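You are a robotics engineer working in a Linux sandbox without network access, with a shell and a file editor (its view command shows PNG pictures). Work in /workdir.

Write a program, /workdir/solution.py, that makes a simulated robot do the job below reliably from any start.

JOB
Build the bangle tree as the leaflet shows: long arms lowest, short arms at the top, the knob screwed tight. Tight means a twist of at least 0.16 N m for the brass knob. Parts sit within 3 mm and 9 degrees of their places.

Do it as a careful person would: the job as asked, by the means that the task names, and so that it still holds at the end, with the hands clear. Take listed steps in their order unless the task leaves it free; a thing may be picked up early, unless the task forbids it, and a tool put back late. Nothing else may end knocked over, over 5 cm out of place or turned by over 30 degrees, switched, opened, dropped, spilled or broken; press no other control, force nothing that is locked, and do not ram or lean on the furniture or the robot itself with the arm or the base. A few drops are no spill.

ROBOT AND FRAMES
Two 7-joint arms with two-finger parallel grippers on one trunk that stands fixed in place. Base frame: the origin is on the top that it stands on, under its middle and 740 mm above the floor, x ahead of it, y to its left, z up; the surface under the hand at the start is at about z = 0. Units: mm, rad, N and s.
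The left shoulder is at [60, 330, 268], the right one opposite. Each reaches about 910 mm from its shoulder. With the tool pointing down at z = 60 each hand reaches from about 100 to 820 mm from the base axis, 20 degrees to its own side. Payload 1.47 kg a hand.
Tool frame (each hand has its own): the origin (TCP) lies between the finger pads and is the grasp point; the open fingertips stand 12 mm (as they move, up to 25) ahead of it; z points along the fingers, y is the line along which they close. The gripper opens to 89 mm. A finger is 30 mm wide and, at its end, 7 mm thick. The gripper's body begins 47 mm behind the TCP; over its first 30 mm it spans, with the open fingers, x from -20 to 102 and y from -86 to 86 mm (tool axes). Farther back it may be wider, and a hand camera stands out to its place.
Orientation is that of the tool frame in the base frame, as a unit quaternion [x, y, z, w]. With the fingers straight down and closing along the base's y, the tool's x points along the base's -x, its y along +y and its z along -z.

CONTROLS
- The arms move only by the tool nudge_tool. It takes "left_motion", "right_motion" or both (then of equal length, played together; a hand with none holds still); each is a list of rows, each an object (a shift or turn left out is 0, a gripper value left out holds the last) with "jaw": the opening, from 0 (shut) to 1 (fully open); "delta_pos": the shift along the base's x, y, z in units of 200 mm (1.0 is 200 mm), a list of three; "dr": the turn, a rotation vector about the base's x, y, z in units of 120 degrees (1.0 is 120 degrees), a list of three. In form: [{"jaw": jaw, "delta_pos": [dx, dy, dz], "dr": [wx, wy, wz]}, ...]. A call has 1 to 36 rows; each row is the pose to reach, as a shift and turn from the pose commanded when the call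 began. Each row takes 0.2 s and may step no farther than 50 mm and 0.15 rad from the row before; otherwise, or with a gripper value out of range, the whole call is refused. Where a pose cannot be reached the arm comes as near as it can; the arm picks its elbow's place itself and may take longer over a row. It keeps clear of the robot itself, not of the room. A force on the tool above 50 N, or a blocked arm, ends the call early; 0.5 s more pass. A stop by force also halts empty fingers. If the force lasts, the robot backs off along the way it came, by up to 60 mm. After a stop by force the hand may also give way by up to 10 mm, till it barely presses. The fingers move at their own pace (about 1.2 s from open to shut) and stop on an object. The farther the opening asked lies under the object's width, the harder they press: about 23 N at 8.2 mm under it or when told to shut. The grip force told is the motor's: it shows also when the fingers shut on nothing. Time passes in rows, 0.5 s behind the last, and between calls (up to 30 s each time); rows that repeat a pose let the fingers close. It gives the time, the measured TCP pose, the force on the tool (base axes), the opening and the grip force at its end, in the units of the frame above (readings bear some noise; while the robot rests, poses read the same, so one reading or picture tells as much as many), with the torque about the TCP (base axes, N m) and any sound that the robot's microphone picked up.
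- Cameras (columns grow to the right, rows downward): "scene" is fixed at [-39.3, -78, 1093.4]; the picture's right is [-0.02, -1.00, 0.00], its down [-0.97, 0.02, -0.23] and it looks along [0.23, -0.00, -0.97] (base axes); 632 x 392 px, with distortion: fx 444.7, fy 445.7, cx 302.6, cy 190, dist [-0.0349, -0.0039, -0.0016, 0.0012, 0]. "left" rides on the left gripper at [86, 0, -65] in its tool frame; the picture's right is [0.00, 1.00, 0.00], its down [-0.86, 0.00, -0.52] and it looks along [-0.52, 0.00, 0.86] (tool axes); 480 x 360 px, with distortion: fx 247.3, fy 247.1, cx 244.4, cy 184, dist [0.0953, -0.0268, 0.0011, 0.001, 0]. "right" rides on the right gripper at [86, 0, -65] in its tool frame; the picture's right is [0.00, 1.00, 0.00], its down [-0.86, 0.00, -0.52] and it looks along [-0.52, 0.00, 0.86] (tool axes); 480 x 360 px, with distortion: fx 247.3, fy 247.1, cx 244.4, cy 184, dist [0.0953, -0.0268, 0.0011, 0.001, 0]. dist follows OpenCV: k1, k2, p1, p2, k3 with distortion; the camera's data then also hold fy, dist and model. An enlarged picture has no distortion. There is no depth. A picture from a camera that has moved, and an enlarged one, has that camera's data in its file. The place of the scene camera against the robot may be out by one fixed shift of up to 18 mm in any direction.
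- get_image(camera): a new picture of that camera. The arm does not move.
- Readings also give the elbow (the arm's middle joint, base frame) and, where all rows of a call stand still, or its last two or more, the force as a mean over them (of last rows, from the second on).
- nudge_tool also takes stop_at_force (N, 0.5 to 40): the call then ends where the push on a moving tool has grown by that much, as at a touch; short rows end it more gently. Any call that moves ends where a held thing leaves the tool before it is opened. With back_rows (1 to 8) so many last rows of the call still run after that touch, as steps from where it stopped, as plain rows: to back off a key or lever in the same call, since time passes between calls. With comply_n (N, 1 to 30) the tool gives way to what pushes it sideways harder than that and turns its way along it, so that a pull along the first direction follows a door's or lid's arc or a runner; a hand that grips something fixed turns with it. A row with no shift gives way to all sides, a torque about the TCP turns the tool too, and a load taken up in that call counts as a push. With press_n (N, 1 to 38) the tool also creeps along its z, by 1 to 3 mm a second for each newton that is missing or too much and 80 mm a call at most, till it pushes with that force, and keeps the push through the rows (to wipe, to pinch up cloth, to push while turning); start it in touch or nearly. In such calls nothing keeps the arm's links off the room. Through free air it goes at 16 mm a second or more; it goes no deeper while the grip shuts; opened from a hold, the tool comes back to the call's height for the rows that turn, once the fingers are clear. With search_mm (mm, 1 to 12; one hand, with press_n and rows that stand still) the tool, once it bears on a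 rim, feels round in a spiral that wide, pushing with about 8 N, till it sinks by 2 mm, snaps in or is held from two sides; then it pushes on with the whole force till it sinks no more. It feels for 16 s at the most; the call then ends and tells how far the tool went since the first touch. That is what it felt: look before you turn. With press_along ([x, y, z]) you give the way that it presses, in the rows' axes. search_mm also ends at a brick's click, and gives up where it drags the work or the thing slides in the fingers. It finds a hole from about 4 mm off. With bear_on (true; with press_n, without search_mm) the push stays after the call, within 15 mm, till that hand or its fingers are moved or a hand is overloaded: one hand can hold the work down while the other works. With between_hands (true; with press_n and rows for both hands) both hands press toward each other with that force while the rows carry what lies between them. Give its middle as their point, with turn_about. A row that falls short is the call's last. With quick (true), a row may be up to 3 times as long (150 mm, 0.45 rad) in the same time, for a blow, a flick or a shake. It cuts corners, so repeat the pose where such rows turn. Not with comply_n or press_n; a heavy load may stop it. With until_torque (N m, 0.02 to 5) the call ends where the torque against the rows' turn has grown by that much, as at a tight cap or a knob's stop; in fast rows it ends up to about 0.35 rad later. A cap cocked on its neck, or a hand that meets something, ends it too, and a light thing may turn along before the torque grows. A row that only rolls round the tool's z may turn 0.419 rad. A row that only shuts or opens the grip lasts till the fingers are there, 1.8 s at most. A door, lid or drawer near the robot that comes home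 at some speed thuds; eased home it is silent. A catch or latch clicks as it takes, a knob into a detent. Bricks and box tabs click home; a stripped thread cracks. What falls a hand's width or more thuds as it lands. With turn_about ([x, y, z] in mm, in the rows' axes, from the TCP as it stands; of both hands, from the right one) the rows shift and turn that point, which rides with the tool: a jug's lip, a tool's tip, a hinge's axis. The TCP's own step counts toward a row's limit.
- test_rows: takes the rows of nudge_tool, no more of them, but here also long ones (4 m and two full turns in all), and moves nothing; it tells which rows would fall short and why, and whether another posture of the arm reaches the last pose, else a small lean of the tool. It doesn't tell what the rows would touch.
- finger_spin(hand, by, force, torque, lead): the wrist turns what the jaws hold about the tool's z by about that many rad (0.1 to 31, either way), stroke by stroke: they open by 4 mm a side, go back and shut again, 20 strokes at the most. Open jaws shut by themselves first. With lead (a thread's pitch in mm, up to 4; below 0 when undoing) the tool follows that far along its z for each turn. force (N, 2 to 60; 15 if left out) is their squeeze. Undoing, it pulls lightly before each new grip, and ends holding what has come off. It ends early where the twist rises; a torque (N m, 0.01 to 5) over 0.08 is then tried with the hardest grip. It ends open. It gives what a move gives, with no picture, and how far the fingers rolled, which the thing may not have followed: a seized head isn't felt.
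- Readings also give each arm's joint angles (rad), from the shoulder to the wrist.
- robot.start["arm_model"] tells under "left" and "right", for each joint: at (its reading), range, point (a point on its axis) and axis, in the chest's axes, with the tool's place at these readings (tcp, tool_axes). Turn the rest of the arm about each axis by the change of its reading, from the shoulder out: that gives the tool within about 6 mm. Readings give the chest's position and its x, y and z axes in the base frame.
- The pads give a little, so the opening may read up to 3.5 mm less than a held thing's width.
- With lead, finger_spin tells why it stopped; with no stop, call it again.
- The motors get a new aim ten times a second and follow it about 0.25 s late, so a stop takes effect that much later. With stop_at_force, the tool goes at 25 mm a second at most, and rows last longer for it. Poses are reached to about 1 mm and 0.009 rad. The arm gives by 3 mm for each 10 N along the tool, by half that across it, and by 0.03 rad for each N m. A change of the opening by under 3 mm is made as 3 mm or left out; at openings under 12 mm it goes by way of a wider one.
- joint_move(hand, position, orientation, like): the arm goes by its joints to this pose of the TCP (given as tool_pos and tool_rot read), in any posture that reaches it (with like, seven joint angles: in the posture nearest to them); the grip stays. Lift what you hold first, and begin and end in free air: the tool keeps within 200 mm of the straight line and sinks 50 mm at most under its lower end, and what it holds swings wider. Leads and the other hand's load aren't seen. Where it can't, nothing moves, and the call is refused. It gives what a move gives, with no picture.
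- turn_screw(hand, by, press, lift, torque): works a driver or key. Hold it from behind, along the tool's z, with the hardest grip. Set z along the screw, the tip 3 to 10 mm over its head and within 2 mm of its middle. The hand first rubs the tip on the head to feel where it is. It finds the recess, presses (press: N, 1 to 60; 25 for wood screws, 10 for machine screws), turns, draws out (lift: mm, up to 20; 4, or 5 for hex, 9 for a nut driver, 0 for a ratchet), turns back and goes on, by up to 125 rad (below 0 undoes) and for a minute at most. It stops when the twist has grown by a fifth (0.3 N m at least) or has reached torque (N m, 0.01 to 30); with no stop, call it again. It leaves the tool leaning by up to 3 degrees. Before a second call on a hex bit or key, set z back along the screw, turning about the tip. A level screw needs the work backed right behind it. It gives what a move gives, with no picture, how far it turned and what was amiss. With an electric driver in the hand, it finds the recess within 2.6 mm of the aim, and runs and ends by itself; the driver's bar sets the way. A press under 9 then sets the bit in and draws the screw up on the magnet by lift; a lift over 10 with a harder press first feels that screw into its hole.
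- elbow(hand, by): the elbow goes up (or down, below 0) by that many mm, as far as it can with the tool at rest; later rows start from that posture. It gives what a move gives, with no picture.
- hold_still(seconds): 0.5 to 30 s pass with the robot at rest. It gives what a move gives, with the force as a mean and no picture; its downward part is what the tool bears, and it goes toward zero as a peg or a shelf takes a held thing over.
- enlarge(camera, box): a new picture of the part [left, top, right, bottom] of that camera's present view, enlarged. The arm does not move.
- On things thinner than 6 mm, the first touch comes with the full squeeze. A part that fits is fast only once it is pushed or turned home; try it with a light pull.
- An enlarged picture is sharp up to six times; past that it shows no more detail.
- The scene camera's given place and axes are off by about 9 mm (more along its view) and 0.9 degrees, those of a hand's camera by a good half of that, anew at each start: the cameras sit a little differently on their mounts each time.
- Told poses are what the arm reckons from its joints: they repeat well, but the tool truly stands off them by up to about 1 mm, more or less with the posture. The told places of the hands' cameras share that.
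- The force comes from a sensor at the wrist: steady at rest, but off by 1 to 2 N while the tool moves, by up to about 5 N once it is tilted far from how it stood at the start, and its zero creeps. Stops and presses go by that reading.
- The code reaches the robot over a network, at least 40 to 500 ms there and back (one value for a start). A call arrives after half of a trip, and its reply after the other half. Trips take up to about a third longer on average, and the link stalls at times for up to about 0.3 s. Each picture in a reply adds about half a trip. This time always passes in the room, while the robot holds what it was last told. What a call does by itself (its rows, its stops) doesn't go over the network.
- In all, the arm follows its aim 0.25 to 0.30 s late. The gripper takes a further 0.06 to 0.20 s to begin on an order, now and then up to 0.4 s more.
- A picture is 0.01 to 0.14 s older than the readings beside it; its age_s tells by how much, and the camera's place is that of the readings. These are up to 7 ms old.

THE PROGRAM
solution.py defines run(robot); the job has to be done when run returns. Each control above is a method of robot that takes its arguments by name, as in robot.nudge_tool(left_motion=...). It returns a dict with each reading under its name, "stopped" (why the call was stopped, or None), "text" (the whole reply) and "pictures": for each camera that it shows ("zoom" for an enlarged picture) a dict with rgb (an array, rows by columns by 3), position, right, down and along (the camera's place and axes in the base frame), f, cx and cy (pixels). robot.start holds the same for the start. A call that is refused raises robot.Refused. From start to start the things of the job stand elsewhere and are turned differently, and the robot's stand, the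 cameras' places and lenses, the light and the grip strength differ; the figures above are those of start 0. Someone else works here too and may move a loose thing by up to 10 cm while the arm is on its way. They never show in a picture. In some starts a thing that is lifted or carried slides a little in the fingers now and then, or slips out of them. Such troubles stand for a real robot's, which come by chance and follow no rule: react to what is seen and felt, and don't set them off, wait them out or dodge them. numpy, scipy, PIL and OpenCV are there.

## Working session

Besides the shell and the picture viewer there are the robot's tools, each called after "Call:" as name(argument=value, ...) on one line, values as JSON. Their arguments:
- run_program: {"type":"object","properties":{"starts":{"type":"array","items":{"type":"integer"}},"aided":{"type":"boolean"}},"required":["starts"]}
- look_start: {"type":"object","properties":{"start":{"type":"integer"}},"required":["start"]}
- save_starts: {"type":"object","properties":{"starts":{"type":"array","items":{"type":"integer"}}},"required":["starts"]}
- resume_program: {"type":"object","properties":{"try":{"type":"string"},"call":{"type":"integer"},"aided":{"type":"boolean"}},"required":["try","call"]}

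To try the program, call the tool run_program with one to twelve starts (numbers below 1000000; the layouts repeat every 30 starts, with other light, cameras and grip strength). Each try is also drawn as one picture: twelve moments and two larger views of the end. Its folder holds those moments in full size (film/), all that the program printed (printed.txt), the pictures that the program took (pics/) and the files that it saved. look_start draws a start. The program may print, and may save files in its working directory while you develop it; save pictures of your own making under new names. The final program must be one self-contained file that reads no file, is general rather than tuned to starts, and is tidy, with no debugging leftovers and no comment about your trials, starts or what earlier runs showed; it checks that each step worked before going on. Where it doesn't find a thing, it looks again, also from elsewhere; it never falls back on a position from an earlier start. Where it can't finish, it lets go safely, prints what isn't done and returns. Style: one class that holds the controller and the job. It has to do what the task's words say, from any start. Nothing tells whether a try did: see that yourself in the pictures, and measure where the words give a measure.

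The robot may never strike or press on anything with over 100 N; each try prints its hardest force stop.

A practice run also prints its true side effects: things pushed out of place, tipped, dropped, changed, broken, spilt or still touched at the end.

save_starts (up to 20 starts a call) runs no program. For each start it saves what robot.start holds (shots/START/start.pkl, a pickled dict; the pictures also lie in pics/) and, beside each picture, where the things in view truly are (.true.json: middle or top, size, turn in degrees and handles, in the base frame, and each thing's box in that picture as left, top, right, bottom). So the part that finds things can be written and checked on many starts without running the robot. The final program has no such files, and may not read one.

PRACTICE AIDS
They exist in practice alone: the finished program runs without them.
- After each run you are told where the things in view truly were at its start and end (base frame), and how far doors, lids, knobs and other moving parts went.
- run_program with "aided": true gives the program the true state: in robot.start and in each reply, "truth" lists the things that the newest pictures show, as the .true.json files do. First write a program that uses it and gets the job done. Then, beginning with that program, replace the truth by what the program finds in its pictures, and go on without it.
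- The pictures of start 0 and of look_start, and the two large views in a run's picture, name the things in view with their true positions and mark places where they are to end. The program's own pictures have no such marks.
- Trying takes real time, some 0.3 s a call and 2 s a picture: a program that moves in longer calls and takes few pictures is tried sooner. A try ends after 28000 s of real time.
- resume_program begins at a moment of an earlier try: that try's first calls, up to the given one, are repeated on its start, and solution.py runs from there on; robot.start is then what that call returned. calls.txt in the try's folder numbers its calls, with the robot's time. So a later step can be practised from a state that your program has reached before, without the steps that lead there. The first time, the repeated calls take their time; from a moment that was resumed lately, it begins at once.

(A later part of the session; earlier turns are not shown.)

```bash
cd /workdir && cat dev/t21.py; echo ------; cat dev/t19.py; echo ------; cat dev/wrap.py; echo ------; cat dev/job_mix.py; echo -----; cat dev/lib.py; echo ----; cat dev/sim.py; cat dev/mk.sh dev/ed.py
```

```text
from lib import *
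rows=pickle.load(open('/workdir/dev/inhand.pkl','rb'))
def ends(view,kind,frame,slack=1.4):
    model=KINDS[kind].shape; across=np.abs(model.tangents[:,1])>0.9; out=[]
    hue=tints(view)[...,:2]
    own=np.median(hue[outline(view,kind,frame)&(view.rgb.max(2)>50)],0)
    for sign in (-1,1):
        chosen=across&(sign*model.points[:,0]>KINDS[kind].length/2-4)
        edge=altered(model,points=model.points[chosen],tangents=model.tangents[chosen])
        P,N=visible_edges(view,edge,frame)
        if len(P)<2: out.append(None); continue
        uv,d=project(view,P); reach=slack*view.f/d.mean()
        o,w=edge_offsets(view,P,N,reach)
        inward=project(view,frame[:3,3]+9*UP)[0]-uv.mean(0); inward/=norm(inward)
        c=lookup(hue,(uv+1.3*reach*inward)[None])[0]
        out.append((np.mean((w>0.2)&(np.abs(o)<reach)),np.median(norm(c-own,axis=1)),len(P)))
    return out
al=[]
for a,b in zip(rows[::2],rows[1::2]):
    E=[ends(Record(**r['view'],fields={}),r['kind'],r['frame']) for r in (a,b)]
    al+=[e for x in E for e in x if e]
    if any(e and (e[0]<0.5 or e[1]>0.15) for x in E for e in x): print(a['s'],a['n'],a['kind'][0],a['flip'],a['lean'],[[e and '%.1f %.2f %d'%e for e in x] for x in E])
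print(np.percentile(np.array(al)[:,1],(50,90,97)))
------
from lib import *
import re,collections
rows=pickle.load(open('/workdir/dev/inhand.pkl','rb'))
for a,b in zip(rows[::2],rows[1::2]):
    v=[end_votes(Record(**r['view'],fields={}),KINDS[r['kind']].shape,r['frame'],1.4,[]) for r in (a,b)]
    if min(sum(v))<0 or (np.array(v)<0).any(): print(a['s'],a['n'],a['kind'][0],a['flip'],a['lean'],v)
print(collections.Counter((r['flip'],r['lean'],tuple(end_votes(Record(**r['view'],fields={}),KINDS[r['kind']].shape,r['frame'],1.4,[]))) for r in rows[::2]))
------


# ======== practice wrapper
import gzip, pickle, time, traceback, os
np.set_printoptions(precision=2, suppress=True, linewidth=200)
LOG = open("log.txt", "w")
def log(*a):
    print(*a, file=LOG, flush=True)
_print = print
def print(*a, **k):
    if "file" not in k: log("PRINT", *a)
    _print(*a, **k)
def brief(T):
    e = Rotation.from_matrix(T[:3, :3]).as_euler("ZYX", degrees=True)
    return "[%.1f %.1f %.1f|%.1f %.1f %.1f]" % (*T[:3, 3], *e)
def delta(a, b):
    v = to_vector(inv(a) @ b); return "(%.2f %.2f %.2f|%.2f %.2f %.2f)" % (*v[:3], *np.degrees(v[3:]))
def overlay(view, model, T, blockers):
    if not hasattr(view, "im"): view.im = np.ascontiguousarray(view.rgb[:, :, ::-1]).copy()
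    P, N = visible_edges(view, model, T, blockers)
    if len(P) < 2: return
    uv, z = project(view, P); o, w = edge_offsets(view, P, N, 1.0)
    for u, oo, ww in zip(uv, o, w):
        c = (0, 255, 0) if ww > 0.2 and abs(oo) < max(1, 0.2 * view.f / z.mean()) else (0, 0, 255)
        cv2.circle(view.im, tuple(int(round(x * 16)) for x in u), 12, c, -1, cv2.LINE_AA, 4)
    cv2.imwrite("v%03d.jpg" % view.number, view.im)
_fit = fit
QUIET = [0]
def fit(views, model, frame, spread, blockers=(), width=1.5):
    r = _fit(views, model, frame, spread, blockers, width)
    if not QUIET[0]:
        name = [k for k in KINDS if KINDS[k].shape.points is model.points]
        log("      fit", [getattr(v, "number", -1) for v in views], name[:1], "share %.2f n %d" % (r.share, r.count), delta(frame, r.frame), brief(r.frame))
        for v in views:
            if hasattr(v, "number"): overlay(v, model, r.frame, blockers)
    return r
def _quiet(f):
    def g(*a, **k):
        QUIET[0] += 1
        try: return f(*a, **k)
        finally: QUIET[0] -= 1
    return g
spot, calibrate, recognise = _quiet(spot), _quiet(calibrate), _quiet(recognise)
class Dev(TreeBuilder):
    shots = 0; calls = 0
    def call(self, control, **a):
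        super().call(control, **a); r = self.reply; h = self.hand
        if control == "hold_still": return
        n = len(a.get(h + "_motion", []))
        extra = "|".join(l for l in r["text"].split("\n") if l and not l.startswith(("left_", "right_", "chest", "time_s", "left joints", "right joints"))).split("; the commanded pose")[0]
        log("    t%.1f" % r["time_s"], h[0], control[:5], n, brief(self.tool()), "F", np.round(r[h + "_contact_force"], 1), "o", r[h + "_opening"], "j3 %.1f j7 %.1f e %.0f" % (r[h + "_joint angles"][2], r[h + "_joint angles"][6], r[h + "_elbow"][2]), extra[:300])
    def play(self, poses, **o):
        ok = super().play(poses, **o)
        g = self.tool()[:3, 3] - poses[-1][:3, 3]
        if 0: log("        off", g, "%.2f deg" % np.degrees(gap(self.tool(), poses[-1])[1]))
        return ok
    def look(self, corners=None):
        v = super().look(corners); self.shots += 1; v.number = self.shots
        self.kept.append({k: getattr(v, k) for k in ("rgb", "f", "centre", "frame", "hand", "blockers", "number")})
        return v
    kept = []
    def reaches(self, poses):
        ok = super().reaches(poses)
        if not ok: log("    not in reach", self.hand[0], len(poses), brief(poses[-1]), " ".join(self.robot.last["text"].split())[:330])
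        return ok
    def choose(self, plans, *a):
        p = super().choose(plans, *a)
        if p: log("  plan", p.part.kind, p.hand, p.purpose, "cost %.1f" % p.cost, "take", brief(p.part.frame @ p.taking), "give", brief(p.goal @ p.holding))
        return p
    def choose_site(self):
        s = super().choose_site(); log("  site", brief(s), "from", brief(self.foot.frame)); return s
    def advance(self):
        save_state(self); log("STEP", len(self.built), TREE[len(self.built)][0] if self.site_ready else "-", "t", self.reply["time_s"], "call", self.robot.n); return super().advance()
    def survey(self):
        t = time.process_time(); super().survey()
        log("survey cpu %.0f" % (time.process_time() - t), {h: to_vector(m) * [1, 1, 1, 57.3, 57.3, 57.3] for h, m in self.mounts.items()})
        for p in (self.foot, *self.loose): log("  ", p.kind, brief(p.frame), "%.2f" % p.merit)
        if self.missing(): print("missing", self.missing())
        pickle.dump(dict(room=self.room.astype(np.float16), table=self.table, parts=[(p.kind, p.frame) for p in (self.foot, *self.loose)], mounts=self.mounts, n=self.shots - 2), open("survey.pkl", "wb"))
class Proxy:
    def __init__(self, robot): self.r = robot; self.n = 0; self.wall = {}; self.start = robot.start; self.Refused = robot.Refused
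    def __getattr__(self, name):
        def f(**k):
            t = time.time(); self.n += 1
            try:
                self.last = getattr(self.r, name)(**k); return self.last
            finally:
                w = self.wall.setdefault(name, [0, 0.0]); w[0] += 1; w[1] = round(w[1] + time.time() - t, 1)
        return f
def save_state(d):
    os.makedirs("states", exist_ok=True)
    S = {k: v for k, v in vars(d).items() if k not in ("robot", "kept", "insist")}
    S["room"] = d.room.astype(np.float16); S["reserved"] = d.reserved.astype(np.float16); S["lenses"] = {h: {**l, "rgb": np.zeros(l["rgb"].shape[:2] + (0,))} for h, l in d.lenses.items()}; S["reply"] = {k: v for k, v in d.reply.items() if k != "pictures"}
    pickle.dump(S, gzip.open("states/%d.pkl" % d.robot.n, "wb", 1))
RESUME = None
def run(robot):
    robot = Proxy(robot)
    if RESUME:
        d = Dev.__new__(Dev); vars(d).update(pickle.load(gzip.open("/workdir/runs/%s/states/%d.pkl" % RESUME, "rb")))
        d.robot = robot; d.room = d.room.astype(np.float32); d.reserved = d.reserved.astype(np.float32); robot.n = RESUME[1]
    else:
        d = Dev(robot)
    t = time.time()
    try:
        JOB(d)
    except Exception:
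        log(traceback.format_exc()[-700:]); print(traceback.format_exc().strip().split("\n")[-1][:200])
    pickle.dump(d.kept, open("views.pkl", "wb"))
    log("wall", round(time.time() - t), "cpu", round(time.process_time()), robot.wall)
def JOB(d):
    d.build()
------
def JOB(d):
    x, y, z = d.robot.start["left_tool_pos"]
    near = lambda *p: norm(np.array([x, y, z]) - p) < 1.5
    if near(462.2, -21.3, 349.0) or near(430.3, 391.8, 292.0): return RIGHTING(d)
    if near(462.3, -17.8, 252.1): return PROBE(d)
    d.build()
def PROBE(d):
    d.use("left"); d.set_jaws(22); d.use("right"); d.set_jaws(18); d.park()
    d.travel(d.station(380, 10, 300, 0))
    def code(goal):
        back = shifted(goal, 90 * UP - 40 * goal[:3, 2])
        ok = TreeBuilder.in_reach.__get__(Record(hand=d.hand, aim=d.aim, reaches=lambda p: TreeBuilder.reaches(d, p)))([back, goal])
        t = " ".join(d.robot.last["text"].split())
        return "o" if ok else "+" if "another posture" in t else "."
    for yaw, leans in ((0, (20, 32, 45, 55)), (180, (-45, -66)), (20, (32, 45))):
        for lean in leans:
            for roll in (0, 15, 30):
                row = ""
                for x in (85, 95, 100, 105, 110, 120):
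                    goal = pose((x, -254, 4 + 15 * abs(np.sin(np.radians(lean)))), roll=-roll) @ tool_pose((0, 0, 0), yaw, lean) @ pose(-24 * UP)
                    row += code(goal)
                log("yaw", yaw, "lean", lean, "roll", roll, row)
def RIGHTING(d):
    def fallen(): return [p for p in d.loose if KINDS[p.kind].side]
    def attempt(f):
        try: f(); return True
        except RuntimeError as e:
            print("Setback:", e)
            try: d.recover()
            except RuntimeError as e: print("Setback:", e)
    attempt(d.advance)
    def pick(name): return min([p for p in d.loose if p.kind == name], key=lambda p: abs(base_distance(p.frame[:2, 3]) - 400))
    def rolled():
        part = pick("medium arm"); log("STEP rolled")
        plan = d.choose([p for p in d.plans(part, d.spots(part), "move") if abs(p.taking[2, 1]) > 0.45])
        if plan and d.take(plan):
            d.rise(30); d.look(); d.set_down(plan.goal); d.recover()
            print("rolled:", [(p.kind, int(gap(p.frame, plan.goal)[0])) for p in d.loose if gap(p.frame, plan.goal)[0] < 40])
    attempt(rolled)
    def topple(name, side):
        log("STEP topple", name)
        part = pick(name)
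        plan = d.choose([p for p in d.plans(part, d.spots(part), "move") if p.taking[2, 2] < -0.99])
        if not plan or not d.take(plan): return
        d.set_down(plan.goal); d.set_jaws(0)
        yaw = tool_yaw(d.tool()) - heading(part.frame[:, 0]); L = KINDS[name].length
        at = lambda y, z: part.frame @ tool_pose((L / 2 - 12, y * side, z + 24), yaw)
        d.follow([at(-18, 45)], [at(-18, 20)]); d.lower(at(20, 20), 8, 3); d.rise(40)
        d.forget(part); d.recover(); print("toppled:", [(p.kind, brief(p.frame)) for p in fallen()])
    def right():
        part = fallen()[0]; log("STEP right", part.kind)
        plan = d.choose(d.detours(part, 0))
        if not plan: raise RuntimeError("no plan")
        if d.take(plan):
            d.rise(30); d.look(); d.set_down(plan.goal); d.look(); d.recover()
            print(plan.purpose, "->", [(p.kind, int(gap(p.frame, plan.goal)[0])) for p in d.loose if gap(p.frame, plan.goal)[0] < 40])
    for name, side in (("long arm", 1), ("short arm", -1), ("medium arm", -1), ("short arm", 1)):
        attempt(lambda: topple(name, side))
        for _ in range(3):
            if fallen(): attempt(right)
-----
import glob,pickle,json,sys,time
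sys.path.insert(0,'/workdir/dev')
for _f in sorted(glob.glob('/workdir/dev/src/*.py')): exec(compile(open(_f).read(),_f,'exec'))
np.set_printoptions(precision=2,suppress=True,linewidth=170)
def camT(p):
    T=np.eye(4); M=np.c_[p['right'],p['down'],p['along']]; u,_,v=np.linalg.svd(M); T[:3,:3]=u@v; T[:3,3]=p['position']; return T
def mkview(p,X=np.eye(4)):
    return Record(rgb=p['rgb'],f=p['f'],centre=np.array([p['cx'],p['cy']]),frame=camT(p)@X,told=camT(p),fields={},blockers=[])
def toolT(p,q):
    T=np.eye(4); T[:3,:3]=Rotation.from_quat(q).as_matrix(); T[:3,3]=p; return T
def draw(view,items,k=1,txt=None,blockers=()):
    im=cv2.resize(np.ascontiguousarray(view.rgb[:,:,::-1]),None,fx=k,fy=k,interpolation=cv2.INTER_CUBIC)
    for model,T in items:
        P,N=visible_edges(view,model,T,blockers)
        if not len(P): continue
        uv,z=project(view,P); o,w=edge_offsets(view,P,N,1.0)
        for u,oo,ww in zip(uv,o,w):
            c=(0,255,0) if ww>0.2 and abs(oo)<max(1,0.2*view.f/z.mean()) else (0,0,255)
            cv2.circle(im,tuple(int(round(((x+0.5)*k-0.5)*16)) for x in u),16,c,-1,cv2.LINE_AA,4)
    if txt: cv2.putText(im,txt,(4,16),0,0.5,(0,255,255),1,cv2.LINE_AA)
    return im
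def tile(ims,cols,out):
    H=max(i.shape[0] for i in ims); W=max(i.shape[1] for i in ims); T=[]
    for i in ims:
        c=np.zeros((H,W,3),np.uint8); c[:i.shape[0],:i.shape[1]]=i; T.append(c)
    while len(T)%cols: T.append(np.zeros_like(T[0]))
    cv2.imwrite(out,np.vstack([np.hstack(T[i:i+cols]) for i in range(0,len(T),cols)]))
def loadviews(n,s,fix=True):
    run=f'/workdir/runs/{n:03d}_start{s}'; V={k['number']:Record(**k,fields={}) for k in pickle.load(open(run+'/views.pkl','rb'))}
    S=pickle.load(open(run+'/survey.pkl','rb'))
    if fix:
        for i,v in V.items():
            if i<=S.get('n',9): v.frame=v.frame@S['mounts'][v.hand]
    return V,S
def offline(n,s):
    S=pickle.load(open(f'/workdir/runs/{n:03d}_start{s}/survey.pkl','rb'))
    b=TreeBuilder(Record(start={'pictures':{'left':None,'right':None}})); b.hand='right'
    b.room=S['room'].astype(np.float32); b.room[b.room==330]=0; b.room=np.maximum(b.room,stamp(ROBOT)); b.table=S['table']; P=[Record(kind=k,frame=f) for k,f in S['parts']]; b.foot=P[0]; b.loose=P[1:]
    return b
def showmap(H,table,parts):
    im=cv2.applyColorMap((np.sqrt(H/300).clip(0,1)*255).astype(np.uint8),cv2.COLORMAP_JET); im[H==0]=90; im[(table>0)&(H==0)]=255
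    S=stamp([carry(p.frame,c) for p in parts for c in KINDS[p.kind].shape.pieces]); im[S>0]=(0,0,0)
    return np.ascontiguousarray(im[::-1,::-1][60:500,150:950])
import gzip
def loadstate(n,s,c):
    b=TreeBuilder.__new__(TreeBuilder); vars(b).update(pickle.load(gzip.open(f'/workdir/runs/{n:03d}_start{s}/states/{c}.pkl','rb')))
    b.room=b.room.astype(np.float32); b.reserved=b.reserved.astype(np.float32); return b
def br(T):
    e=Rotation.from_matrix(T[:3,:3]).as_euler('ZYX',degrees=True); return "[%.1f %.1f %.1f|%.1f %.1f %.1f]"%(*T[:3,3],*e)
----
# offline dry run of the planning on surveyed layouts
exec(open('/workdir/dev/lib.py').read())
def br(T):
    e=Rotation.from_matrix(T[:3,:3]).as_euler('ZYX',degrees=True); return "[%.0f %.0f %.0f|%.0f %.0f %.0f]"%(*T[:3,3],*e)
class Dry(TreeBuilder):
    def use(self,h): self.hand=h
    def in_reach(self,s): return True
    def take(self,plan):
        self.out.append('%s%s%s:%.1f'%(plan.hand[0],{'fit':'','move':'>','right':'^'}[plan.purpose],''.join(w[0] for w in plan.part.kind.split()) if ' ' in plan.part.kind else plan.part.kind[:2],plan.cost))
        if VERB: print('  ',self.out[-1],br(plan.part.frame@plan.taking),br(plan.goal@plan.holding))
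        plan.part.grip=inv(plan.holding); self.forget(plan.part); self.load=plan.part; self.plan=plan; plan.part.kind=upright(plan.part.kind) if plan.purpose=='right' else plan.part.kind; return True
    def set_down(self,place,h=0): self.load.frame=place; self.loose.append(self.load); self.load=None
    def insert(self): pass
    def holding(self): return True
    def screw_down(self): return True
    def release(self): self.load=None
    def inspect_tree(self,s): return True
    def follow(self,*a): pass
    def lower(self,*a): pass
    def aim(self): return np.eye(4)
    def tool(self): return self.plan.goal@self.plan.holding
    def measure_foot(self): self.out.append('FOOT'+br(self.foot.frame))
    def park(self): pass
    def recover(self): raise SystemError
    def finish(self): pass
VERB='-v' in sys.argv
ims=[]
for a in sys.argv[1:]:
    if a=='-v': continue
    n,s=map(int,a.split(':')); o=offline(n,s); b=Dry.__new__(Dry); vars(b).update(vars(o)); b.out=[]; t=time.process_time()
    m0=showmap(b.room,b.table,[b.foot,*b.loose])
    try:
        b.prepare_site(); m1=showmap(b.room,b.table,[b.foot,*b.loose]); ims+=[m0,m1]; b.build()
    except (SystemError,RuntimeError) as e: print('FAIL',e)
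    print(s,len(b.built),'cpu %.0f'%(time.process_time()-t),' '.join(b.out))
if ims: tile([cv2.resize(i,None,fx=.6,fy=.6,interpolation=cv2.INTER_AREA) for i in ims],4 if len(ims)>2 else 2,'/workdir/pics/a.png')
#!/bin/bash
cd /workdir; cat dev/src/*.py > solution.py
if [ "$1" != final ]; then cat dev/wrap.py >> solution.py; [ -n "$1" ] && cat "$1" >> solution.py; fi
python3 -c "import ast;ast.parse(open('/workdir/solution.py').read())"
def sub(name, old, new, count=1):
    p=f'/workdir/dev/src/{name}.py' if '/' not in name else name; s=open(p).read()
    assert old in s, (name, old[:60])
    assert count!=1 or s.count(old)==1, ('many', name, old[:60])
    open(p,'w').write(s.replace(old,new))
def span(name, start, end, new):
    p=f'/workdir/dev/src/{name}.py' if '/' not in name else name; s=open(p).read()
    i=s.index(start); j=s.index(end,i+1) if end else len(s)
    open(p,'w').write(s[:i]+new+s[j:])
```

```bash
cd /workdir && ls runs | tail -14; ls runs/027_start28 | head -20; cat dev/s.sh dev/l.sh dev/v.py; grep -h "PRINT" runs/027_start*/log.txt | sort | uniq -c | sort -rn | head -50
```

```text
025_start9
026_start9
027_start1
027_start16
027_start18
027_start19
027_start2
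027_start28
027_start29
027_start3
027_start4
027_start5
027_start6
027_start9
calls.txt
film
film.png
log.txt
pics
printed.txt
solution.py
states
survey.pkl
v015.jpg
v016.jpg
v017.jpg
v018.jpg
v019.jpg
v020.jpg
v021.jpg
v022.jpg
v023.jpg
v024.jpg
v025.jpg
#!/bin/bash
# s.sh run start : one line per step
f=$(printf "/workdir/runs/%03d_start%s/log.txt" $1 $2)
awk '/^STEP/{if(l)print l; l=$0; nr=0; sub(/^STEP /,"",l); sub(/ call /," c",l)} /^  plan/{s=$0; sub(/ take.*/,"",s); sub(/^  plan /,"",s); gsub(/cost /,"",s); l=l" |"s} /not in reach/{nr++; if(nr%5==1) l=l" ?"} /STOP|stopped in row/{l=l" s"} /^PRINT/{s=$0; sub(/PRINT (Setback: )?/,"",s); l=l" !!"s} END{print l}' $f | cut -c1-${W:-170}
#!/bin/bash
# l.sh run start [from-pattern] [lines]
f=$(printf "/workdir/runs/%03d_start%s/log.txt" $1 $2)
grep -v "^        off" $f | sed -n "/${3:-^STEP}/,\$p" | sed 's/ \+/ /g; s/stopped in row/STOP/; s/([a-z]* hand): the force on the tool changed.*//; s/-0\.0\b/0/g; s/\b0\.0\b/0/g; s/0\.00/0/g; s/nudge //' | cut -c1-${W:-175} | head -${4:-100}
import sys,cv2,glob,os,numpy as np
run=glob.glob(f'/workdir/runs/{int(sys.argv[1]):03d}_start'+(sys.argv[2]))[0]
import pickle
ims=[]; K=None
for a in sys.argv[3:]:
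    raw=a.endswith('r'); n=int(a.rstrip('r')); im=None if raw or not os.path.exists(f"{run}/v{n:03d}.jpg") else cv2.imread(f'{run}/v{n:03d}.jpg')
    if im is None:
        K=K or {k['number']:k for k in pickle.load(open(run+'/views.pkl','rb'))}; im=np.ascontiguousarray(K[n]['rgb'][:,:,::-1])
    cv2.putText(im,a,(4,16),0,0.6,(0,255,255),2); ims.append(im)
cols=3 if len(ims)>4 or len(ims)==3 else 2
cols=min(cols,len(ims))
while len(ims)%cols: ims.append(ims[0]*0)
cv2.imwrite('/workdir/pics/a.png',np.vstack([np.hstack(ims[i:i+cols]) for i in range(0,len(ims),cols)]))
     14 PRINT Setback: the knob isn't where it was
     13 PRINT Setback: the foot isn't where it was
     10 PRINT Setback: no way was found to bring a medium arm to its place
      6 PRINT The tree is built and its knob is tight.
      6 PRINT Setback: the right hand would fall short
      5 PRINT Setback: the dish isn't where it was
      3 PRINT Setback: the medium arm isn't where it was
      3 PRINT Setback: the left hand would fall short
      2 PRINT Setback: the tree isn't where it was
      2 PRINT Setback: the short arm isn't in its place
      1 PRINT toppled: [('short arm on its right side', '[231.5 -650.8 0.0|-27.3 0.0 0.0]')]
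      1 PRINT toppled: [('short arm on its left side', '[369.5 -393.1 0.0|-57.6 0.0 0.0]')]
      1 PRINT toppled: [('medium arm on its right side', '[331.0 -8.4 0.0|141.6 0.0 0.0]'), ('short arm on its right side', '[422.0 -40.6 0.0|32.9 0.0 0.0]')]
      1 PRINT toppled: [('medium arm on its right side', '[231.5 -721.2 0.0|-89.0 0.0 0.0]')]
      1 PRINT toppled: [('long arm on its left side', '[340.8 -51.8 0.0|-175.2 0.0 0.0]')]
      1 PRINT toppled: [('long arm on its left side', '[339.4 -39.8 0.0|-175.5 0.0 0.0]'), ('short arm on its right side', '[472.1 -43.3 0.0|77.9 0.0 0.0]')]
      1 PRINT toppled: [('long arm on its left side', '[248.7 -634.8 0.0|-55.1 0.0 0.0]')]
      1 PRINT right -> [('short arm', 2)]
      1 PRINT right -> [('medium arm', 3)]
      1 PRINT right -> [('long arm', 5)]
      1 PRINT right -> [('long arm', 4)]
      1 PRINT move -> [('short arm on its right side', 0)]
      1 PRINT move -> [('short arm on its left side', 1)]
      1 PRINT move -> [('long arm on its left side', 1)]
      1 PRINT move -> [('long arm on its left side', 0)]
      1 PRINT Setback: there is no way past the camera's pole
      1 PRINT Setback: the right hand didn't get there: stopped in row 8 (right hand): the held thing left the tool; the commanded pose is now the measured one
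      1 PRINT Setback: the right hand didn't get there: stopped in row 6 (right hand): the held thing left the tool; the commanded pose is now the measured one
      1 PRINT Setback: the right hand didn't get there: stopped in row 14 (right hand): the arm was blocked (forearm on something outside); the commanded pose is now the measured one
      1 PRINT Setback: the right hand didn't get there: it fell short
      1 PRINT Setback: the long arm has shifted in the fingers
      1 PRINT Setback: the left hand didn't get there: stopped in row 12 (left hand): the held thing left the tool; the commanded pose is now the measured one
      1 PRINT Setback: the fingers missed the pale hub
      1 PRINT Setback: the fingers met something at the long arm on its left side
      1 PRINT Setback: the dish has shifted in the fingers
      1 PRINT Not done; not on the tree: short arm, short arm, short arm, knob
      1 PRINT Not done; not on the tree: medium arm, spool, pale hub, short arm, short arm, short arm, short arm, knob
      1 PRINT Not done; not on the tree: knob
```

View /workdir/start0/pics/000_scene.png

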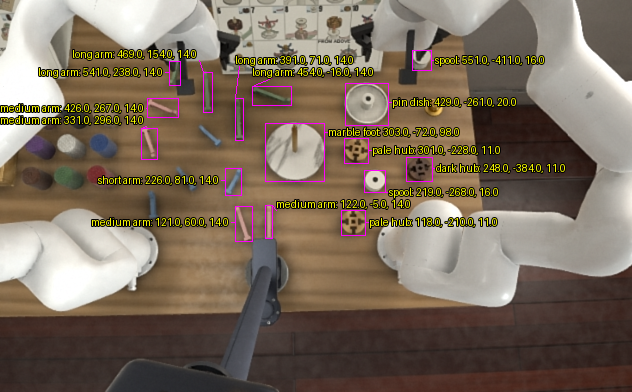

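```bash
cd /workdir && diff -rq dev/src dev/src_027; grep -n -A8 "def on_side" dev/src_027/*.py; grep -n "on_side\|rest" dev/src_027/b_shapes.py dev/src_027/d_find.py | head; W=150 dev/s.sh 27 19 | tail -32; W=200 dev/s.sh 27 1 | tail -22
```

```text
Files dev/src/b_shapes.py and dev/src_027/b_shapes.py differ
Files dev/src/c_fit.py and dev/src_027/c_fit.py differ
Files dev/src/d_find.py and dev/src_027/d_find.py differ
dev/src_027/d_find.py:7:def on_side(side):
dev/src_027/d_find.py-8-    """The pose of an arm that is rolled onto the right (1) or left (-1) face of its head."""
dev/src_027/d_find.py-9-    return pose(8 * UP, roll=90 * side) @ pose(-9 * UP)
dev/src_027/d_find.py-10-
dev/src_027/d_find.py-11-
dev/src_027/d_find.py-12-def arm_kind(length, colour, side=0):
dev/src_027/d_find.py-13-    model, width, floor = arm_shape(length, np.eye(4)), 8.0, 3.0
dev/src_027/d_find.py-14-    if side:
dev/src_027/d_find.py-15-        heel = pose((7 - length / 2, 0, 0))
dev/src_027/b_shapes.py:38:def arm_shape(length, rest, head=7.25, half=8.0, bar=4.0, top=17.9, foot=1.8, knee=15.35, hook_x=8.7, hook_z=27.9,
dev/src_027/b_shapes.py:40:    """An arm along x with its head at the low end and its hook up, then brought into the pose `rest`."""
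dev/src_027/b_shapes.py:53:    return shape([carry(rest, line) for line in lines], [carry(rest, body) for body in bodies])
dev/src_027/d_find.py:7:def on_side(side):
dev/src_027/d_find.py:16:        rest = heel @ pose(pitch=np.degrees(4 / (length - 7))) @ inv(heel) @ on_side(side)
dev/src_027/d_find.py:17:        model, width, floor = arm_shape(length, rest, foot=0.3), 18.0, 1.5
0 - t 0.0 c0
0 - t 136.2 c71 |medium arm right move 6.3 s
0 dish t 176.5 c89 |dish right fit 1.7 !!the dish isn't where it was
0 dish t 211.2 c115 |dish right fit 2.6 s s s s s s s s s s s !!the dish has shifted in the fingers s
0 dish t 370.8 c246 |dish right fit 2.4 ? !!the right hand would fall short s
0 dish t 430.6 c290 |dish right fit 2.1 !!the dish isn't where it was
0 dish t 462.1 c316 |dish right fit 2.4 !!the dish isn't where it was
0 dish t 494.9 c342 |dish right fit 3.6 !!the dish isn't where it was
0 dish t 527.4 c368 |dish right fit 3.6 s
1 pale hub t 582.2 c409 |pale hub right fit 1.3 s
2 long arm t 634.3 c450 |long arm right fit 1.6
3 long arm t 685.3 c497 |long arm right fit 1.7
4 long arm t 736.0 c544 |long arm right fit 2.1
5 long arm t 788.0 c591 |foot right move 0.2 s
5 long arm t 817.3 c616 |long arm right fit 8.2 s
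6 spool t 883.5 c659 |spool right fit 7.1 s
7 dark hub t 947.1 c700 |dark hub right fit 2.1 s
8 medium arm t 995.2 c741 |medium arm right fit 1.2
9 medium arm t 1047.6 c788 |medium arm right fit 1.7
10 medium arm t 1099.0 c835 |medium arm right fit 1.7
11 medium arm t 1149.7 c882 |medium arm right fit 4.5 s s
12 spool t 1203.8 c933 |spool right fit 6.1 s
13 pale hub t 1250.2 c974 |pale hub right fit 2.4 s
14 short arm t 1295.0 c1015 |short arm right fit 1.2 s s s s s s s s s s s s !!the short arm isn't in its place
14 short arm t 1657.4 c1314 |short arm right fit 1.2
15 short arm t 1710.9 c1361 |short arm right fit 4.2 s !!the short arm isn't in its place s !!the foot isn't where it was !!the foot isn't where it wa
3 long arm t 324.9 c200 |long arm right fit 3.0 s s
4 long arm t 388.0 c251 |long arm right fit 3.4
5 long arm t 445.1 c298 ? |long arm right fit 5.2 s
6 spool t 518.3 c354 |spool right fit 7.1 s
7 dark hub t 587.3 c395 |dark hub right fit 1.9 s
8 medium arm t 643.4 c436 |medium arm right fit 2.1
9 medium arm t 701.5 c483 |medium arm left fit 2.7
10 medium arm t 769.5 c533 |medium arm left fit 1.6
11 medium arm t 837.0 c585 |medium arm left move 8.8 !!the medium arm isn't where it was
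11 medium arm t 885.4 c611 ? ? ? |medium arm left move 10.7 !!the medium arm isn't where it was
11 medium arm t 952.9 c659 ? |medium arm left move 10.7 !!the medium arm isn't where it was
11 medium arm t 1013.7 c691 ? |medium arm left move 11.4 !!there is no way past the camera's pole
11 medium arm t 1061.5 c723 !!no way was found to bring a medium arm to its place
11 medium arm t 1106.7 c744 !!no way was found to bring a medium arm to its place
11 medium arm t 1145.1 c765 !!no way was found to bring a medium arm to its place
11 medium arm t 1183.2 c786 !!no way was found to bring a medium arm to its place
11 medium arm t 1221.8 c807 !!no way was found to bring a medium arm to its place
11 medium arm t 1261.2 c828 !!no way was found to bring a medium arm to its place
11 medium arm t 1300.0 c849 !!no way was found to bring a medium arm to its place
11 medium arm t 1340.8 c870 !!no way was found to bring a medium arm to its place
11 medium arm t 1383.6 c891 !!no way was found to bring a medium arm to its place
11 medium arm t 1428.9 c912 !!no way was found to bring a medium arm to its place !!Not done; not on the tree: medium arm, spool, pale hub, short arm, short arm, short arm, short arm, knob
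```

```bash
cd /workdir && W=190 dev/l.sh 27 1 "^STEP 11" 48; grep "medium arm \[" runs/027_start1/log.txt | head -5; W=150 dev/l.sh 27 19 "^STEP 15" 200 | tail -175 | grep -n "fit\|PRINT" | sed -n 1,30p
```

```text
STEP 11 medium arm t 837.0 call 585
 plan medium arm left move cost 8.8 take [43.9 100.7 34.6|-81.9 14.2 161.4] give [379.9 161.5 36.0|12.8 15.0 180.0]
 t849.7 l 1 [334.2 -37.5 252.5|-60.0 -18.0 -179.8] F [0.2 0.1 0.2] o 22.0 j3 2.2 j7 0.3 e 542 
 t853.8 l 14 [44.3 100.5 89.3|-81.9 14.1 161.7] F [0.2 0.1 0. ] o 22.0 j3 2.2 j7 0.2 e 524 
 fit [83] ['medium arm'] share 0.41 n 113 (0.39 -0.60 0.51|-0.05 0 1.65) [42.3 96.3 0.5|-71.5 0 -0.1]
PRINT Setback: the medium arm isn't where it was
 t859.5 l 11 [43.3 101.3 270.1|-81.9 14.3 161.3] F [ 0.3 0.2 -0.2] o 22.0 j3 2.5 j7 0.4 e 487 
 t860.7 l 1 [43.4 101.2 270.0|-81.9 14.3 161.3] F [ 0.1 0.2 -0.2] o 14.1 j3 2.5 j7 0.4 e 487 
 t865.1 l 13 [332.7 -7.4 239.3|-79.9 -30.9 180.0] F [-0.1 0.3 0.1] o 14.1 j3 2.0 j7 0 e 475 
 fit [84] ['foot'] share 0.83 n 131 (0.10 -0.26 -0.54|-0.10 -0.08 -2.47) [338.7 -45.7 -0.5|-4.1 -0.1 -0.1]
 t869.7 l 3 [331.8 -6.4 259.8|-79.9 -30.8 -180.0] F [ 0.1 0.1 -0.2] o 14.1 j3 2.1 j7 0 e 472 
 fit [85, 86] [] share 0.70 n 1095 (-0.03 -0.25 -0.10|-0.03 -0.03 0.34) [338.6 -45.1 -0.1|-1.8 0 0]
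 t884.0 l 23 [74.6 75.4 239.8|140.0 -31.4 -179.9] F [0. 0.1 0. ] o 14.1 j3 2.0 j7 -1.6 e 369 
STEP 11 medium arm t 885.4 call 611
 not in reach l 8 [385.9 161.7 36.9|13.0 30.0 180.0] left hand would fall short: row 6, 7, 8 (row 6: joint 2, 7 at its end (1 is at the shoulder); short by 36.0 mm and 1.414 rad; another pos
 not in reach l 7 [305.9 141.7 36.9|13.0 30.0 180.0] left hand would fall short: row 5, 6, 7 (row 5: joint 2, 7 at its end (1 is at the shoulder); short by 38.0 mm and 1.449 rad; another pos
 not in reach l 8 [383.0 165.3 36.9|58.0 30.0 180.0] left hand would fall short: row 6, 7, 8 (row 6: joint 2, 7 at its end (1 is at the shoulder); short by 29.0 mm and 1.065 rad; another pos
 not in reach l 8 [362.5 156.3 36.9|13.0 30.0 180.0] left hand would fall short: row 6, 7, 8 (row 6: joint 2, 7 at its end (1 is at the shoulder); short by 35.0 mm and 1.379 rad; another pos
 not in reach l 7 [282.5 136.3 36.9|13.0 30.0 180.0] left hand would fall short: row 6, 7 (row 6: joint 2, 7 at its end (1 is at the shoulder); short by 27.0 mm and 0.89 rad; another posture
 not in reach l 8 [385.3 157.0 36.9|-32.0 30.0 180.0] left hand would fall short: row 7, 8 (row 7: the arm would meet the robot's body; short by 47.0 mm and 1.728 rad; another posture of the
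 not in reach l 7 [303.0 145.3 36.9|58.0 30.0 180.0] left hand would fall short: row 5, 6, 7 (row 5: joint 2, 7 at its end (1 is at the shoulder); short by 32.0 mm and 1.204 rad; another pos
 not in reach l 7 [299.9 141.5 36.0|13.0 15.0 180.0] left hand would fall short: row 5, 6, 7 (row 5: joint 2, 7 at its end (1 is at the shoulder); short by 32.0 mm and 1.344 rad; another pos
 not in reach l 8 [370.2 145.0 36.9|58.0 30.0 180.0] left hand would fall short: row 6, 7, 8 (row 6: joint 2, 7 at its end (1 is at the shoulder); short by 28.0 mm and 1.03 rad; another post
 not in reach l 8 [378.9 161.0 36.0|58.0 15.0 180.0] left hand would fall short: row 6, 7, 8 (row 6: joint 2, 7 at its end (1 is at the shoulder); short by 24.0 mm and 0.908 rad; another pos
 not in reach l 8 [365.0 169.8 36.9|-32.0 30.0 180.0] left hand would fall short: row 7, 8 (row 7: the arm would meet the robot's body; short by 44.0 mm and 1.606 rad; another posture of the
 plan medium arm left move cost 10.7 take [41.7 101.1 34.6|-81.8 14.2 161.4] give [201.1 59.0 36.0|-122.0 15.0 -180.0]
 t915.1 l 1 [74.1 75.2 239.4|140.1 -31.2 180.0] F [ 0.3 0. -0.2] o 22.0 j3 2.0 j7 -1.6 e 369 
 t921.9 l 27 [41.9 100.9 88.8|-81.8 14.2 161.3] F [0.2 0.4 0.2] o 22.0 j3 2.1 j7 0.3 e 503 
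 fit [88] ['medium arm'] share 0.28 n 80 (0.29 -0.22 -0.88|-0 -0 -0.08) [33.2 106.1 -0.9|106.9 0 0]
PRINT Setback: the medium arm isn't where it was
 t927.4 l 11 [41.9 100.9 269.4|-81.7 14.1 161.3] F [0. 0.3 0. ] o 22.0 j3 2.4 j7 0.5 e 468 
 t928.7 l 1 [41.9 100.9 269.3|-81.7 14.1 161.3] F [ 0. 0.4 -0.1] o 14.1 j3 2.4 j7 0.5 e 468 
 t933.0 l 13 [332.3 -6.7 239.3|-80.1 -31.0 179.9] F [-0.3 -0.1 0. ] o 14.1 j3 2.0 j7 0.1 e 441 
 fit [89] ['foot'] share 0.81 n 124 (0.28 -0.41 -0.33|-0.16 -0.16 3.99) [338.9 -45.5 -0.3|2.2 -0.2 -0.2]
 t937.7 l 3 [332.2 -6.4 259.9|-80.2 -31.0 -180.0] F [-0.1 0.2 -0.2] o 14.1 j3 2.1 j7 0.1 e 440 
 fit [90, 91] [] share 0.72 n 1079 (-0.09 -0.47 -0.05|-0.06 -0.05 0.05) [338.6 -45.2 0|-1.8 0 -0.1]
 t951.6 l 23 [73.1 75.8 238.9|140.2 -31.1 -179.9] F [0. 0.2 0.2] o 14.1 j3 2.1 j7 -1.6 e 345 
STEP 11 medium arm t 952.9 call 659
 not in reach l 7 [285.0 149.8 36.9|-32.1 30.0 180.0] left hand would fall short: row 6, 7 (row 6: joint 2, 7 at its end (1 is at the shoulder); short by 37.0 mm and 1.326 rad; another postu
 not in reach l 9 [445.9 201.7 36.9|12.9 30.0 180.0] left hand would fall short: row 2, 3, 4, 7, 8, 9 (row 2: the arm would meet the robot's body; short by 47.0 mm and 1.1 rad; another postu
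 not in reach l 3 [42.0 95.1 35.9|-87.2 28.4 159.4] left hand would fall short: row 2, 3 (row 2: the arm would meet the robot's body; short by 47.0 mm and 1.1 rad; another posture of the arm
 not in reach l 7 [290.2 125.0 36.9|57.9 30.0 180.0] left hand would fall short: row 5, 6, 7 (row 5: joint 2, 7 at its end (1 is at the shoulder); short by 29.0 mm and 1.187 rad; another pos
 plan medium arm left move cost 10.7 take [36.6 118.5 35.9|-87.2 28.4 159.4] give [209.8 75.0 36.9|-122.1 30.0 180.0]
 t975.6 l 1 [72.0 75.7 239.0|140.2 -31.0 -179.9] F [0. 0.3 0.1] o 22.0 j3 2.1 j7 -1.6 e 345 
 t982.6 l 28 [38.1 117.8 89.9|-87.4 28.5 159.5] F [ 0.3 0. -0.4] o 22.0 j3 1.8 j7 0.3 e 507 
 fit [93] ['medium arm'] share 0.41 n 118 (-0.23 -0.03 0.40|0.01 -0.01 0.23) [33.4 99.9 0.4|103.2 0 0]
PRINT Setback: the medium arm isn't where it was
 t988.1 l 11 [37.6 118.5 269.8|-87.1 28.3 159.3] F [ 0.1 0.8 -0.2] o 22.0 j3 2.3 j7 0.5 e 485 
   medium arm [166.4 61.7 0.0|144.3 0.0 0.0] 1.33
   medium arm [474.5 289.7 0.0|14.5 0.0 0.0] 1.17
   medium arm [36.8 99.3 0.0|102.8 0.0 0.0] 1.10
   medium arm [490.6 348.5 0.0|-162.9 0.0 0.0] 0.89
2: plan short arm right fit cost 4.2 take [59.2 -155.4 31.4|38.6 24.0 180.0] give [414.6 -296.2 199.4|30.7 24.0 180.0]
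5: fit [185] ['short arm'] share 0.78 n 183 (0.12 0 0.23|-0.05 -0.04 -0.39) [40.5 -173.7 0.2|38.2 0 0]
10: fit [186] [] share 0.79 n 347 (0.36 -1.44 0.72|-0.36 0.11 0.42) [356.0 -330.4 0.7|123.2 0.1 -0.4]
13: fit [187] ['short arm'] share 0.67 n 4 (0 -0 -0.64|-0 0.47 -0) [364.6 -262.1 207.3|30.4 0.4 -0.1]
15: fit [188] ['short arm'] share 0.67 n 4 (-0 -0 0|-0 -0 -0) [420.9 -356.7 207.5|30.4 0.4 -0.1]
16: fit [187, 188] ['pale hub'] share 0.89 n 881 (0.53 0.44 1.31|0.05 -0.10 0.27) [355.3 -330.9 165.3|30.9 -0.1 0]
22: fit [189] ['short arm'] share 0.83 n 5 (0 0 -1.09|0 0.80 0) [392.5 -308.0 167.5|30.9 0.8 0]
23: fit [190] [] share 0.87 n 154 (0.69 -1.29 0.88|-0.14 0.01 0.02) [355.7 -330.2 0.9|122.8 0 -0.1]
27: fit [191] ['foot'] share 0.71 n 109 (0.11 -1.25 0.64|-0.06 0.02 0) [356.0 -330.7 0.6|122.8 0 -0.1]
28: fit [191] ['pale hub'] share 0.80 n 224 (-0.14 -0.02 0.11|0.13 0.08 0.17) [355.2 -330.1 164.1|30.8 0.1 0.1]
29: fit [191] ['short arm'] share 0.35 n 62 (-0.58 -0.34 0.53|1.21 1.07 1.33) [392.8 -308.3 167.8|32.0 4.1 1.3]
31: fit [192] ['foot'] share 0.82 n 74 (-1.22 0.03 0.37|0 0.02 0) [356.7 -330.7 0.4|122.8 0 0]
32: fit [192] ['pale hub'] share 0.76 n 293 (-0.28 0.05 0.67|-0.16 -0.04 -0.26) [355.8 -330.1 164.7|30.6 0 -0.2]
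33: fit [192] ['short arm'] share 0.73 n 136 (-1.04 1.61 1.95|-0.23 2.46 -3.94) [392.2 -306.8 169.2|26.7 5.4 -0.5]
35: fit [193] ['foot'] share 0.78 n 62 (-0.51 0.16 0.56|-0.23 0.09 -0) [356.8 -331.2 0.6|122.8 0.1 -0.2]
37: fit [194, 195] [] share 0.76 n 803 (-0.87 -0.20 0.29|-0.14 0.29 -0.26) [356.4 -330.8 0.3|122.5 0.3 -0.1]
39: fit [196] ['foot'] share 0.80 n 123 (0.33 0.88 0.17|0.13 -0.01 0) [356.7 -331.0 0.2|122.5 0 0.1]
40: fit [196] ['pale hub'] share 0.79 n 350 (-0.55 0.35 0.85|-0.01 0.31 0.43) [355.4 -330.3 164.9|30.7 0.3 0]
41: fit [196] ['short arm'] share 0.34 n 52 (0.37 0.65 -0.45|1.59 2.18 1.70) [394.5 -307.4 167.6|32.1 2.2 1.6]
46:PRINT Setback: the short arm isn't in its place
56: fit [197] ['foot'] share 0.82 n 71 (-0.21 -0.22 0.11|-0.21 0.47 0) [357.0 -331.1 0.1|122.5 0.5 -0.2]
58: fit [198, 199] [] share 0.32 n 280 (0.87 -0.34 -0.03|-0.18 -0.23 -0.73) [356.5 -331.0 0|77.8 -0.2 -0.2]
59:PRINT Setback: the foot isn't where it was
62: fit [200] ['foot'] share 0.82 n 71 (-1.65 -0.48 0.40|-0.22 0.46 0) [357.0 -330.9 0.4|122.5 0.5 -0.2]
64: fit [201, 202] [] share 0.32 n 280 (0.77 -0.54 -0.02|-0.04 -0.28 -0.95) [356.7 -331.1 0|77.6 -0.3 0]
65:PRINT Setback: the foot isn't where it was
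69: fit [203] ['foot'] share 0.83 n 72 (-0.77 -0.97 0.05|-0.23 0.47 -0) [356.9 -331.0 0.1|122.5 0.5 -0.2]
71: fit [204, 205] [] share 0.31 n 275 (0.82 -0.39 -0.04|-0.12 -0.26 -0.75) [356.5 -331.0 0|77.8 -0.3 -0.1]
72:PRINT Setback: the foot isn't where it was
76: fit [206] ['foot'] share 0.83 n 74 (-1.74 -0.35 -0.13|-0.21 0.47 -0) [356.9 -331.0 -0.1|122.5 0.5 -0.2]
```

```bash
cd /workdir && python3 dev/v.py 27 1 83 88 93 87r 92r 84 && cp pics/a.png pics/b.png && python3 dev/v.py 27 19 192 196 197 198 199 191; W=200 dev/l.sh 27 19 "^STEP 15" 60 | sed -n 41,58p
```

```text
 fit [196] ['short arm'] share 0.34 n 52 (0.37 0.65 -0.45|1.59 2.18 1.70) [394.5 -307.4 167.6|32.1 2.2 1.6]
 t1789.6 r 1 [366.5 -348.5 277.7|-59.7 -5.2 180.0] F [ 0.9 0.1 -1.5] o 17.2 j3 0.4 j7 0.8 e 525 
 t1794.0 r 17 [415.6 -294.3 232.4|30.3 22.6 179.7] F [ 0.9 0. -1.1] o 17.2 j3 0.3 j7 -0.3 e 564 
 t1796.5 r 8 [416.0 -295.3 202.3|30.1 22.6 179.8] F [ 0.9 0. -1. ] o 17.2 j3 0.3 j7 -0.3 e 563 
 t1798.1 r 1 [415.5 -294.9 202.2|30.2 22.6 -180.0] F [ 0. 1.7 -0.9] o 8.0 j3 0.3 j7 -0.3 e 563 
PRINT Setback: the short arm isn't in its place
 t1800.5 r 7 [415.5 -295.8 269.6|30.3 22.7 180.0] F [ 1.1 0. -1.8] o 8.0 j3 0.3 j7 -0.3 e 565 
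 t1805.1 r 16 [376.2 -541.1 244.3|-51.5 22.6 -179.6] F [ 1.1 0.1 -1.5] o 8.0 j3 -0.1 j7 0.2 e 561 
 t1813.3 r 36 [375.3 -540.0 68.0|-51.8 22.6 -179.9] F [ 1. -0.3 -1. ] o 8.0 j3 0 j7 0.2 e 540 heard: thud
 t1814.9 r 3 [375.4 -540.3 53.4|-51.8 22.6 -179.9] F [ 0.7 -0.3 -1.2] o 8.0 j3 0 j7 0.2 e 536 
 t1818.5 r 11 [375.5 -539.5 33.9|-51.8 22.6 -179.9] F [ 0.7 -0.4 -0.6] o 8.0 j3 0 j7 0.2 e 530 STOP 11 
 t1819.7 r 1 [375.5 -539.5 33.8|-51.8 22.6 -179.9] F [ 0.8 -0.2 -1.2] o 17.2 j3 0 j7 0.2 e 530 
 t1821.3 r 3 [375.4 -539.8 64.2|-51.8 22.6 -180.0] F [ 0.9 -0.1 -1.5] o 17.2 j3 0 j7 0.2 e 539 
 t1822.8 r 1 [375.4 -539.7 64.0|-51.8 22.6 -179.9] F [ 1.1 -0.2 -1.2] o 14.4 j3 0 j7 0.2 e 539 
 t1827.2 r 15 [348.5 -291.3 240.0|-80.3 -31.2 179.9] F [ 1. -0.1 -1.6] o 14.4 j3 0.8 j7 1.6 e 502 
 fit [197] ['foot'] share 0.82 n 71 (-0.21 -0.22 0.11|-0.21 0.47 0) [357.0 -331.1 0.1|122.5 0.5 -0.2]
 t1831.0 r 3 [349.2 -291.7 260.3|-80.2 -31.0 179.9] F [ 1.1 0. -1.7] o 14.4 j3 0.8 j7 1.6 e 500 
 fit [198, 199] [] share 0.32 n 280 (0.87 -0.34 -0.03|-0.18 -0.23 -0.73) [356.5 -331.0 0|77.8 -0.2 -0.2]
```

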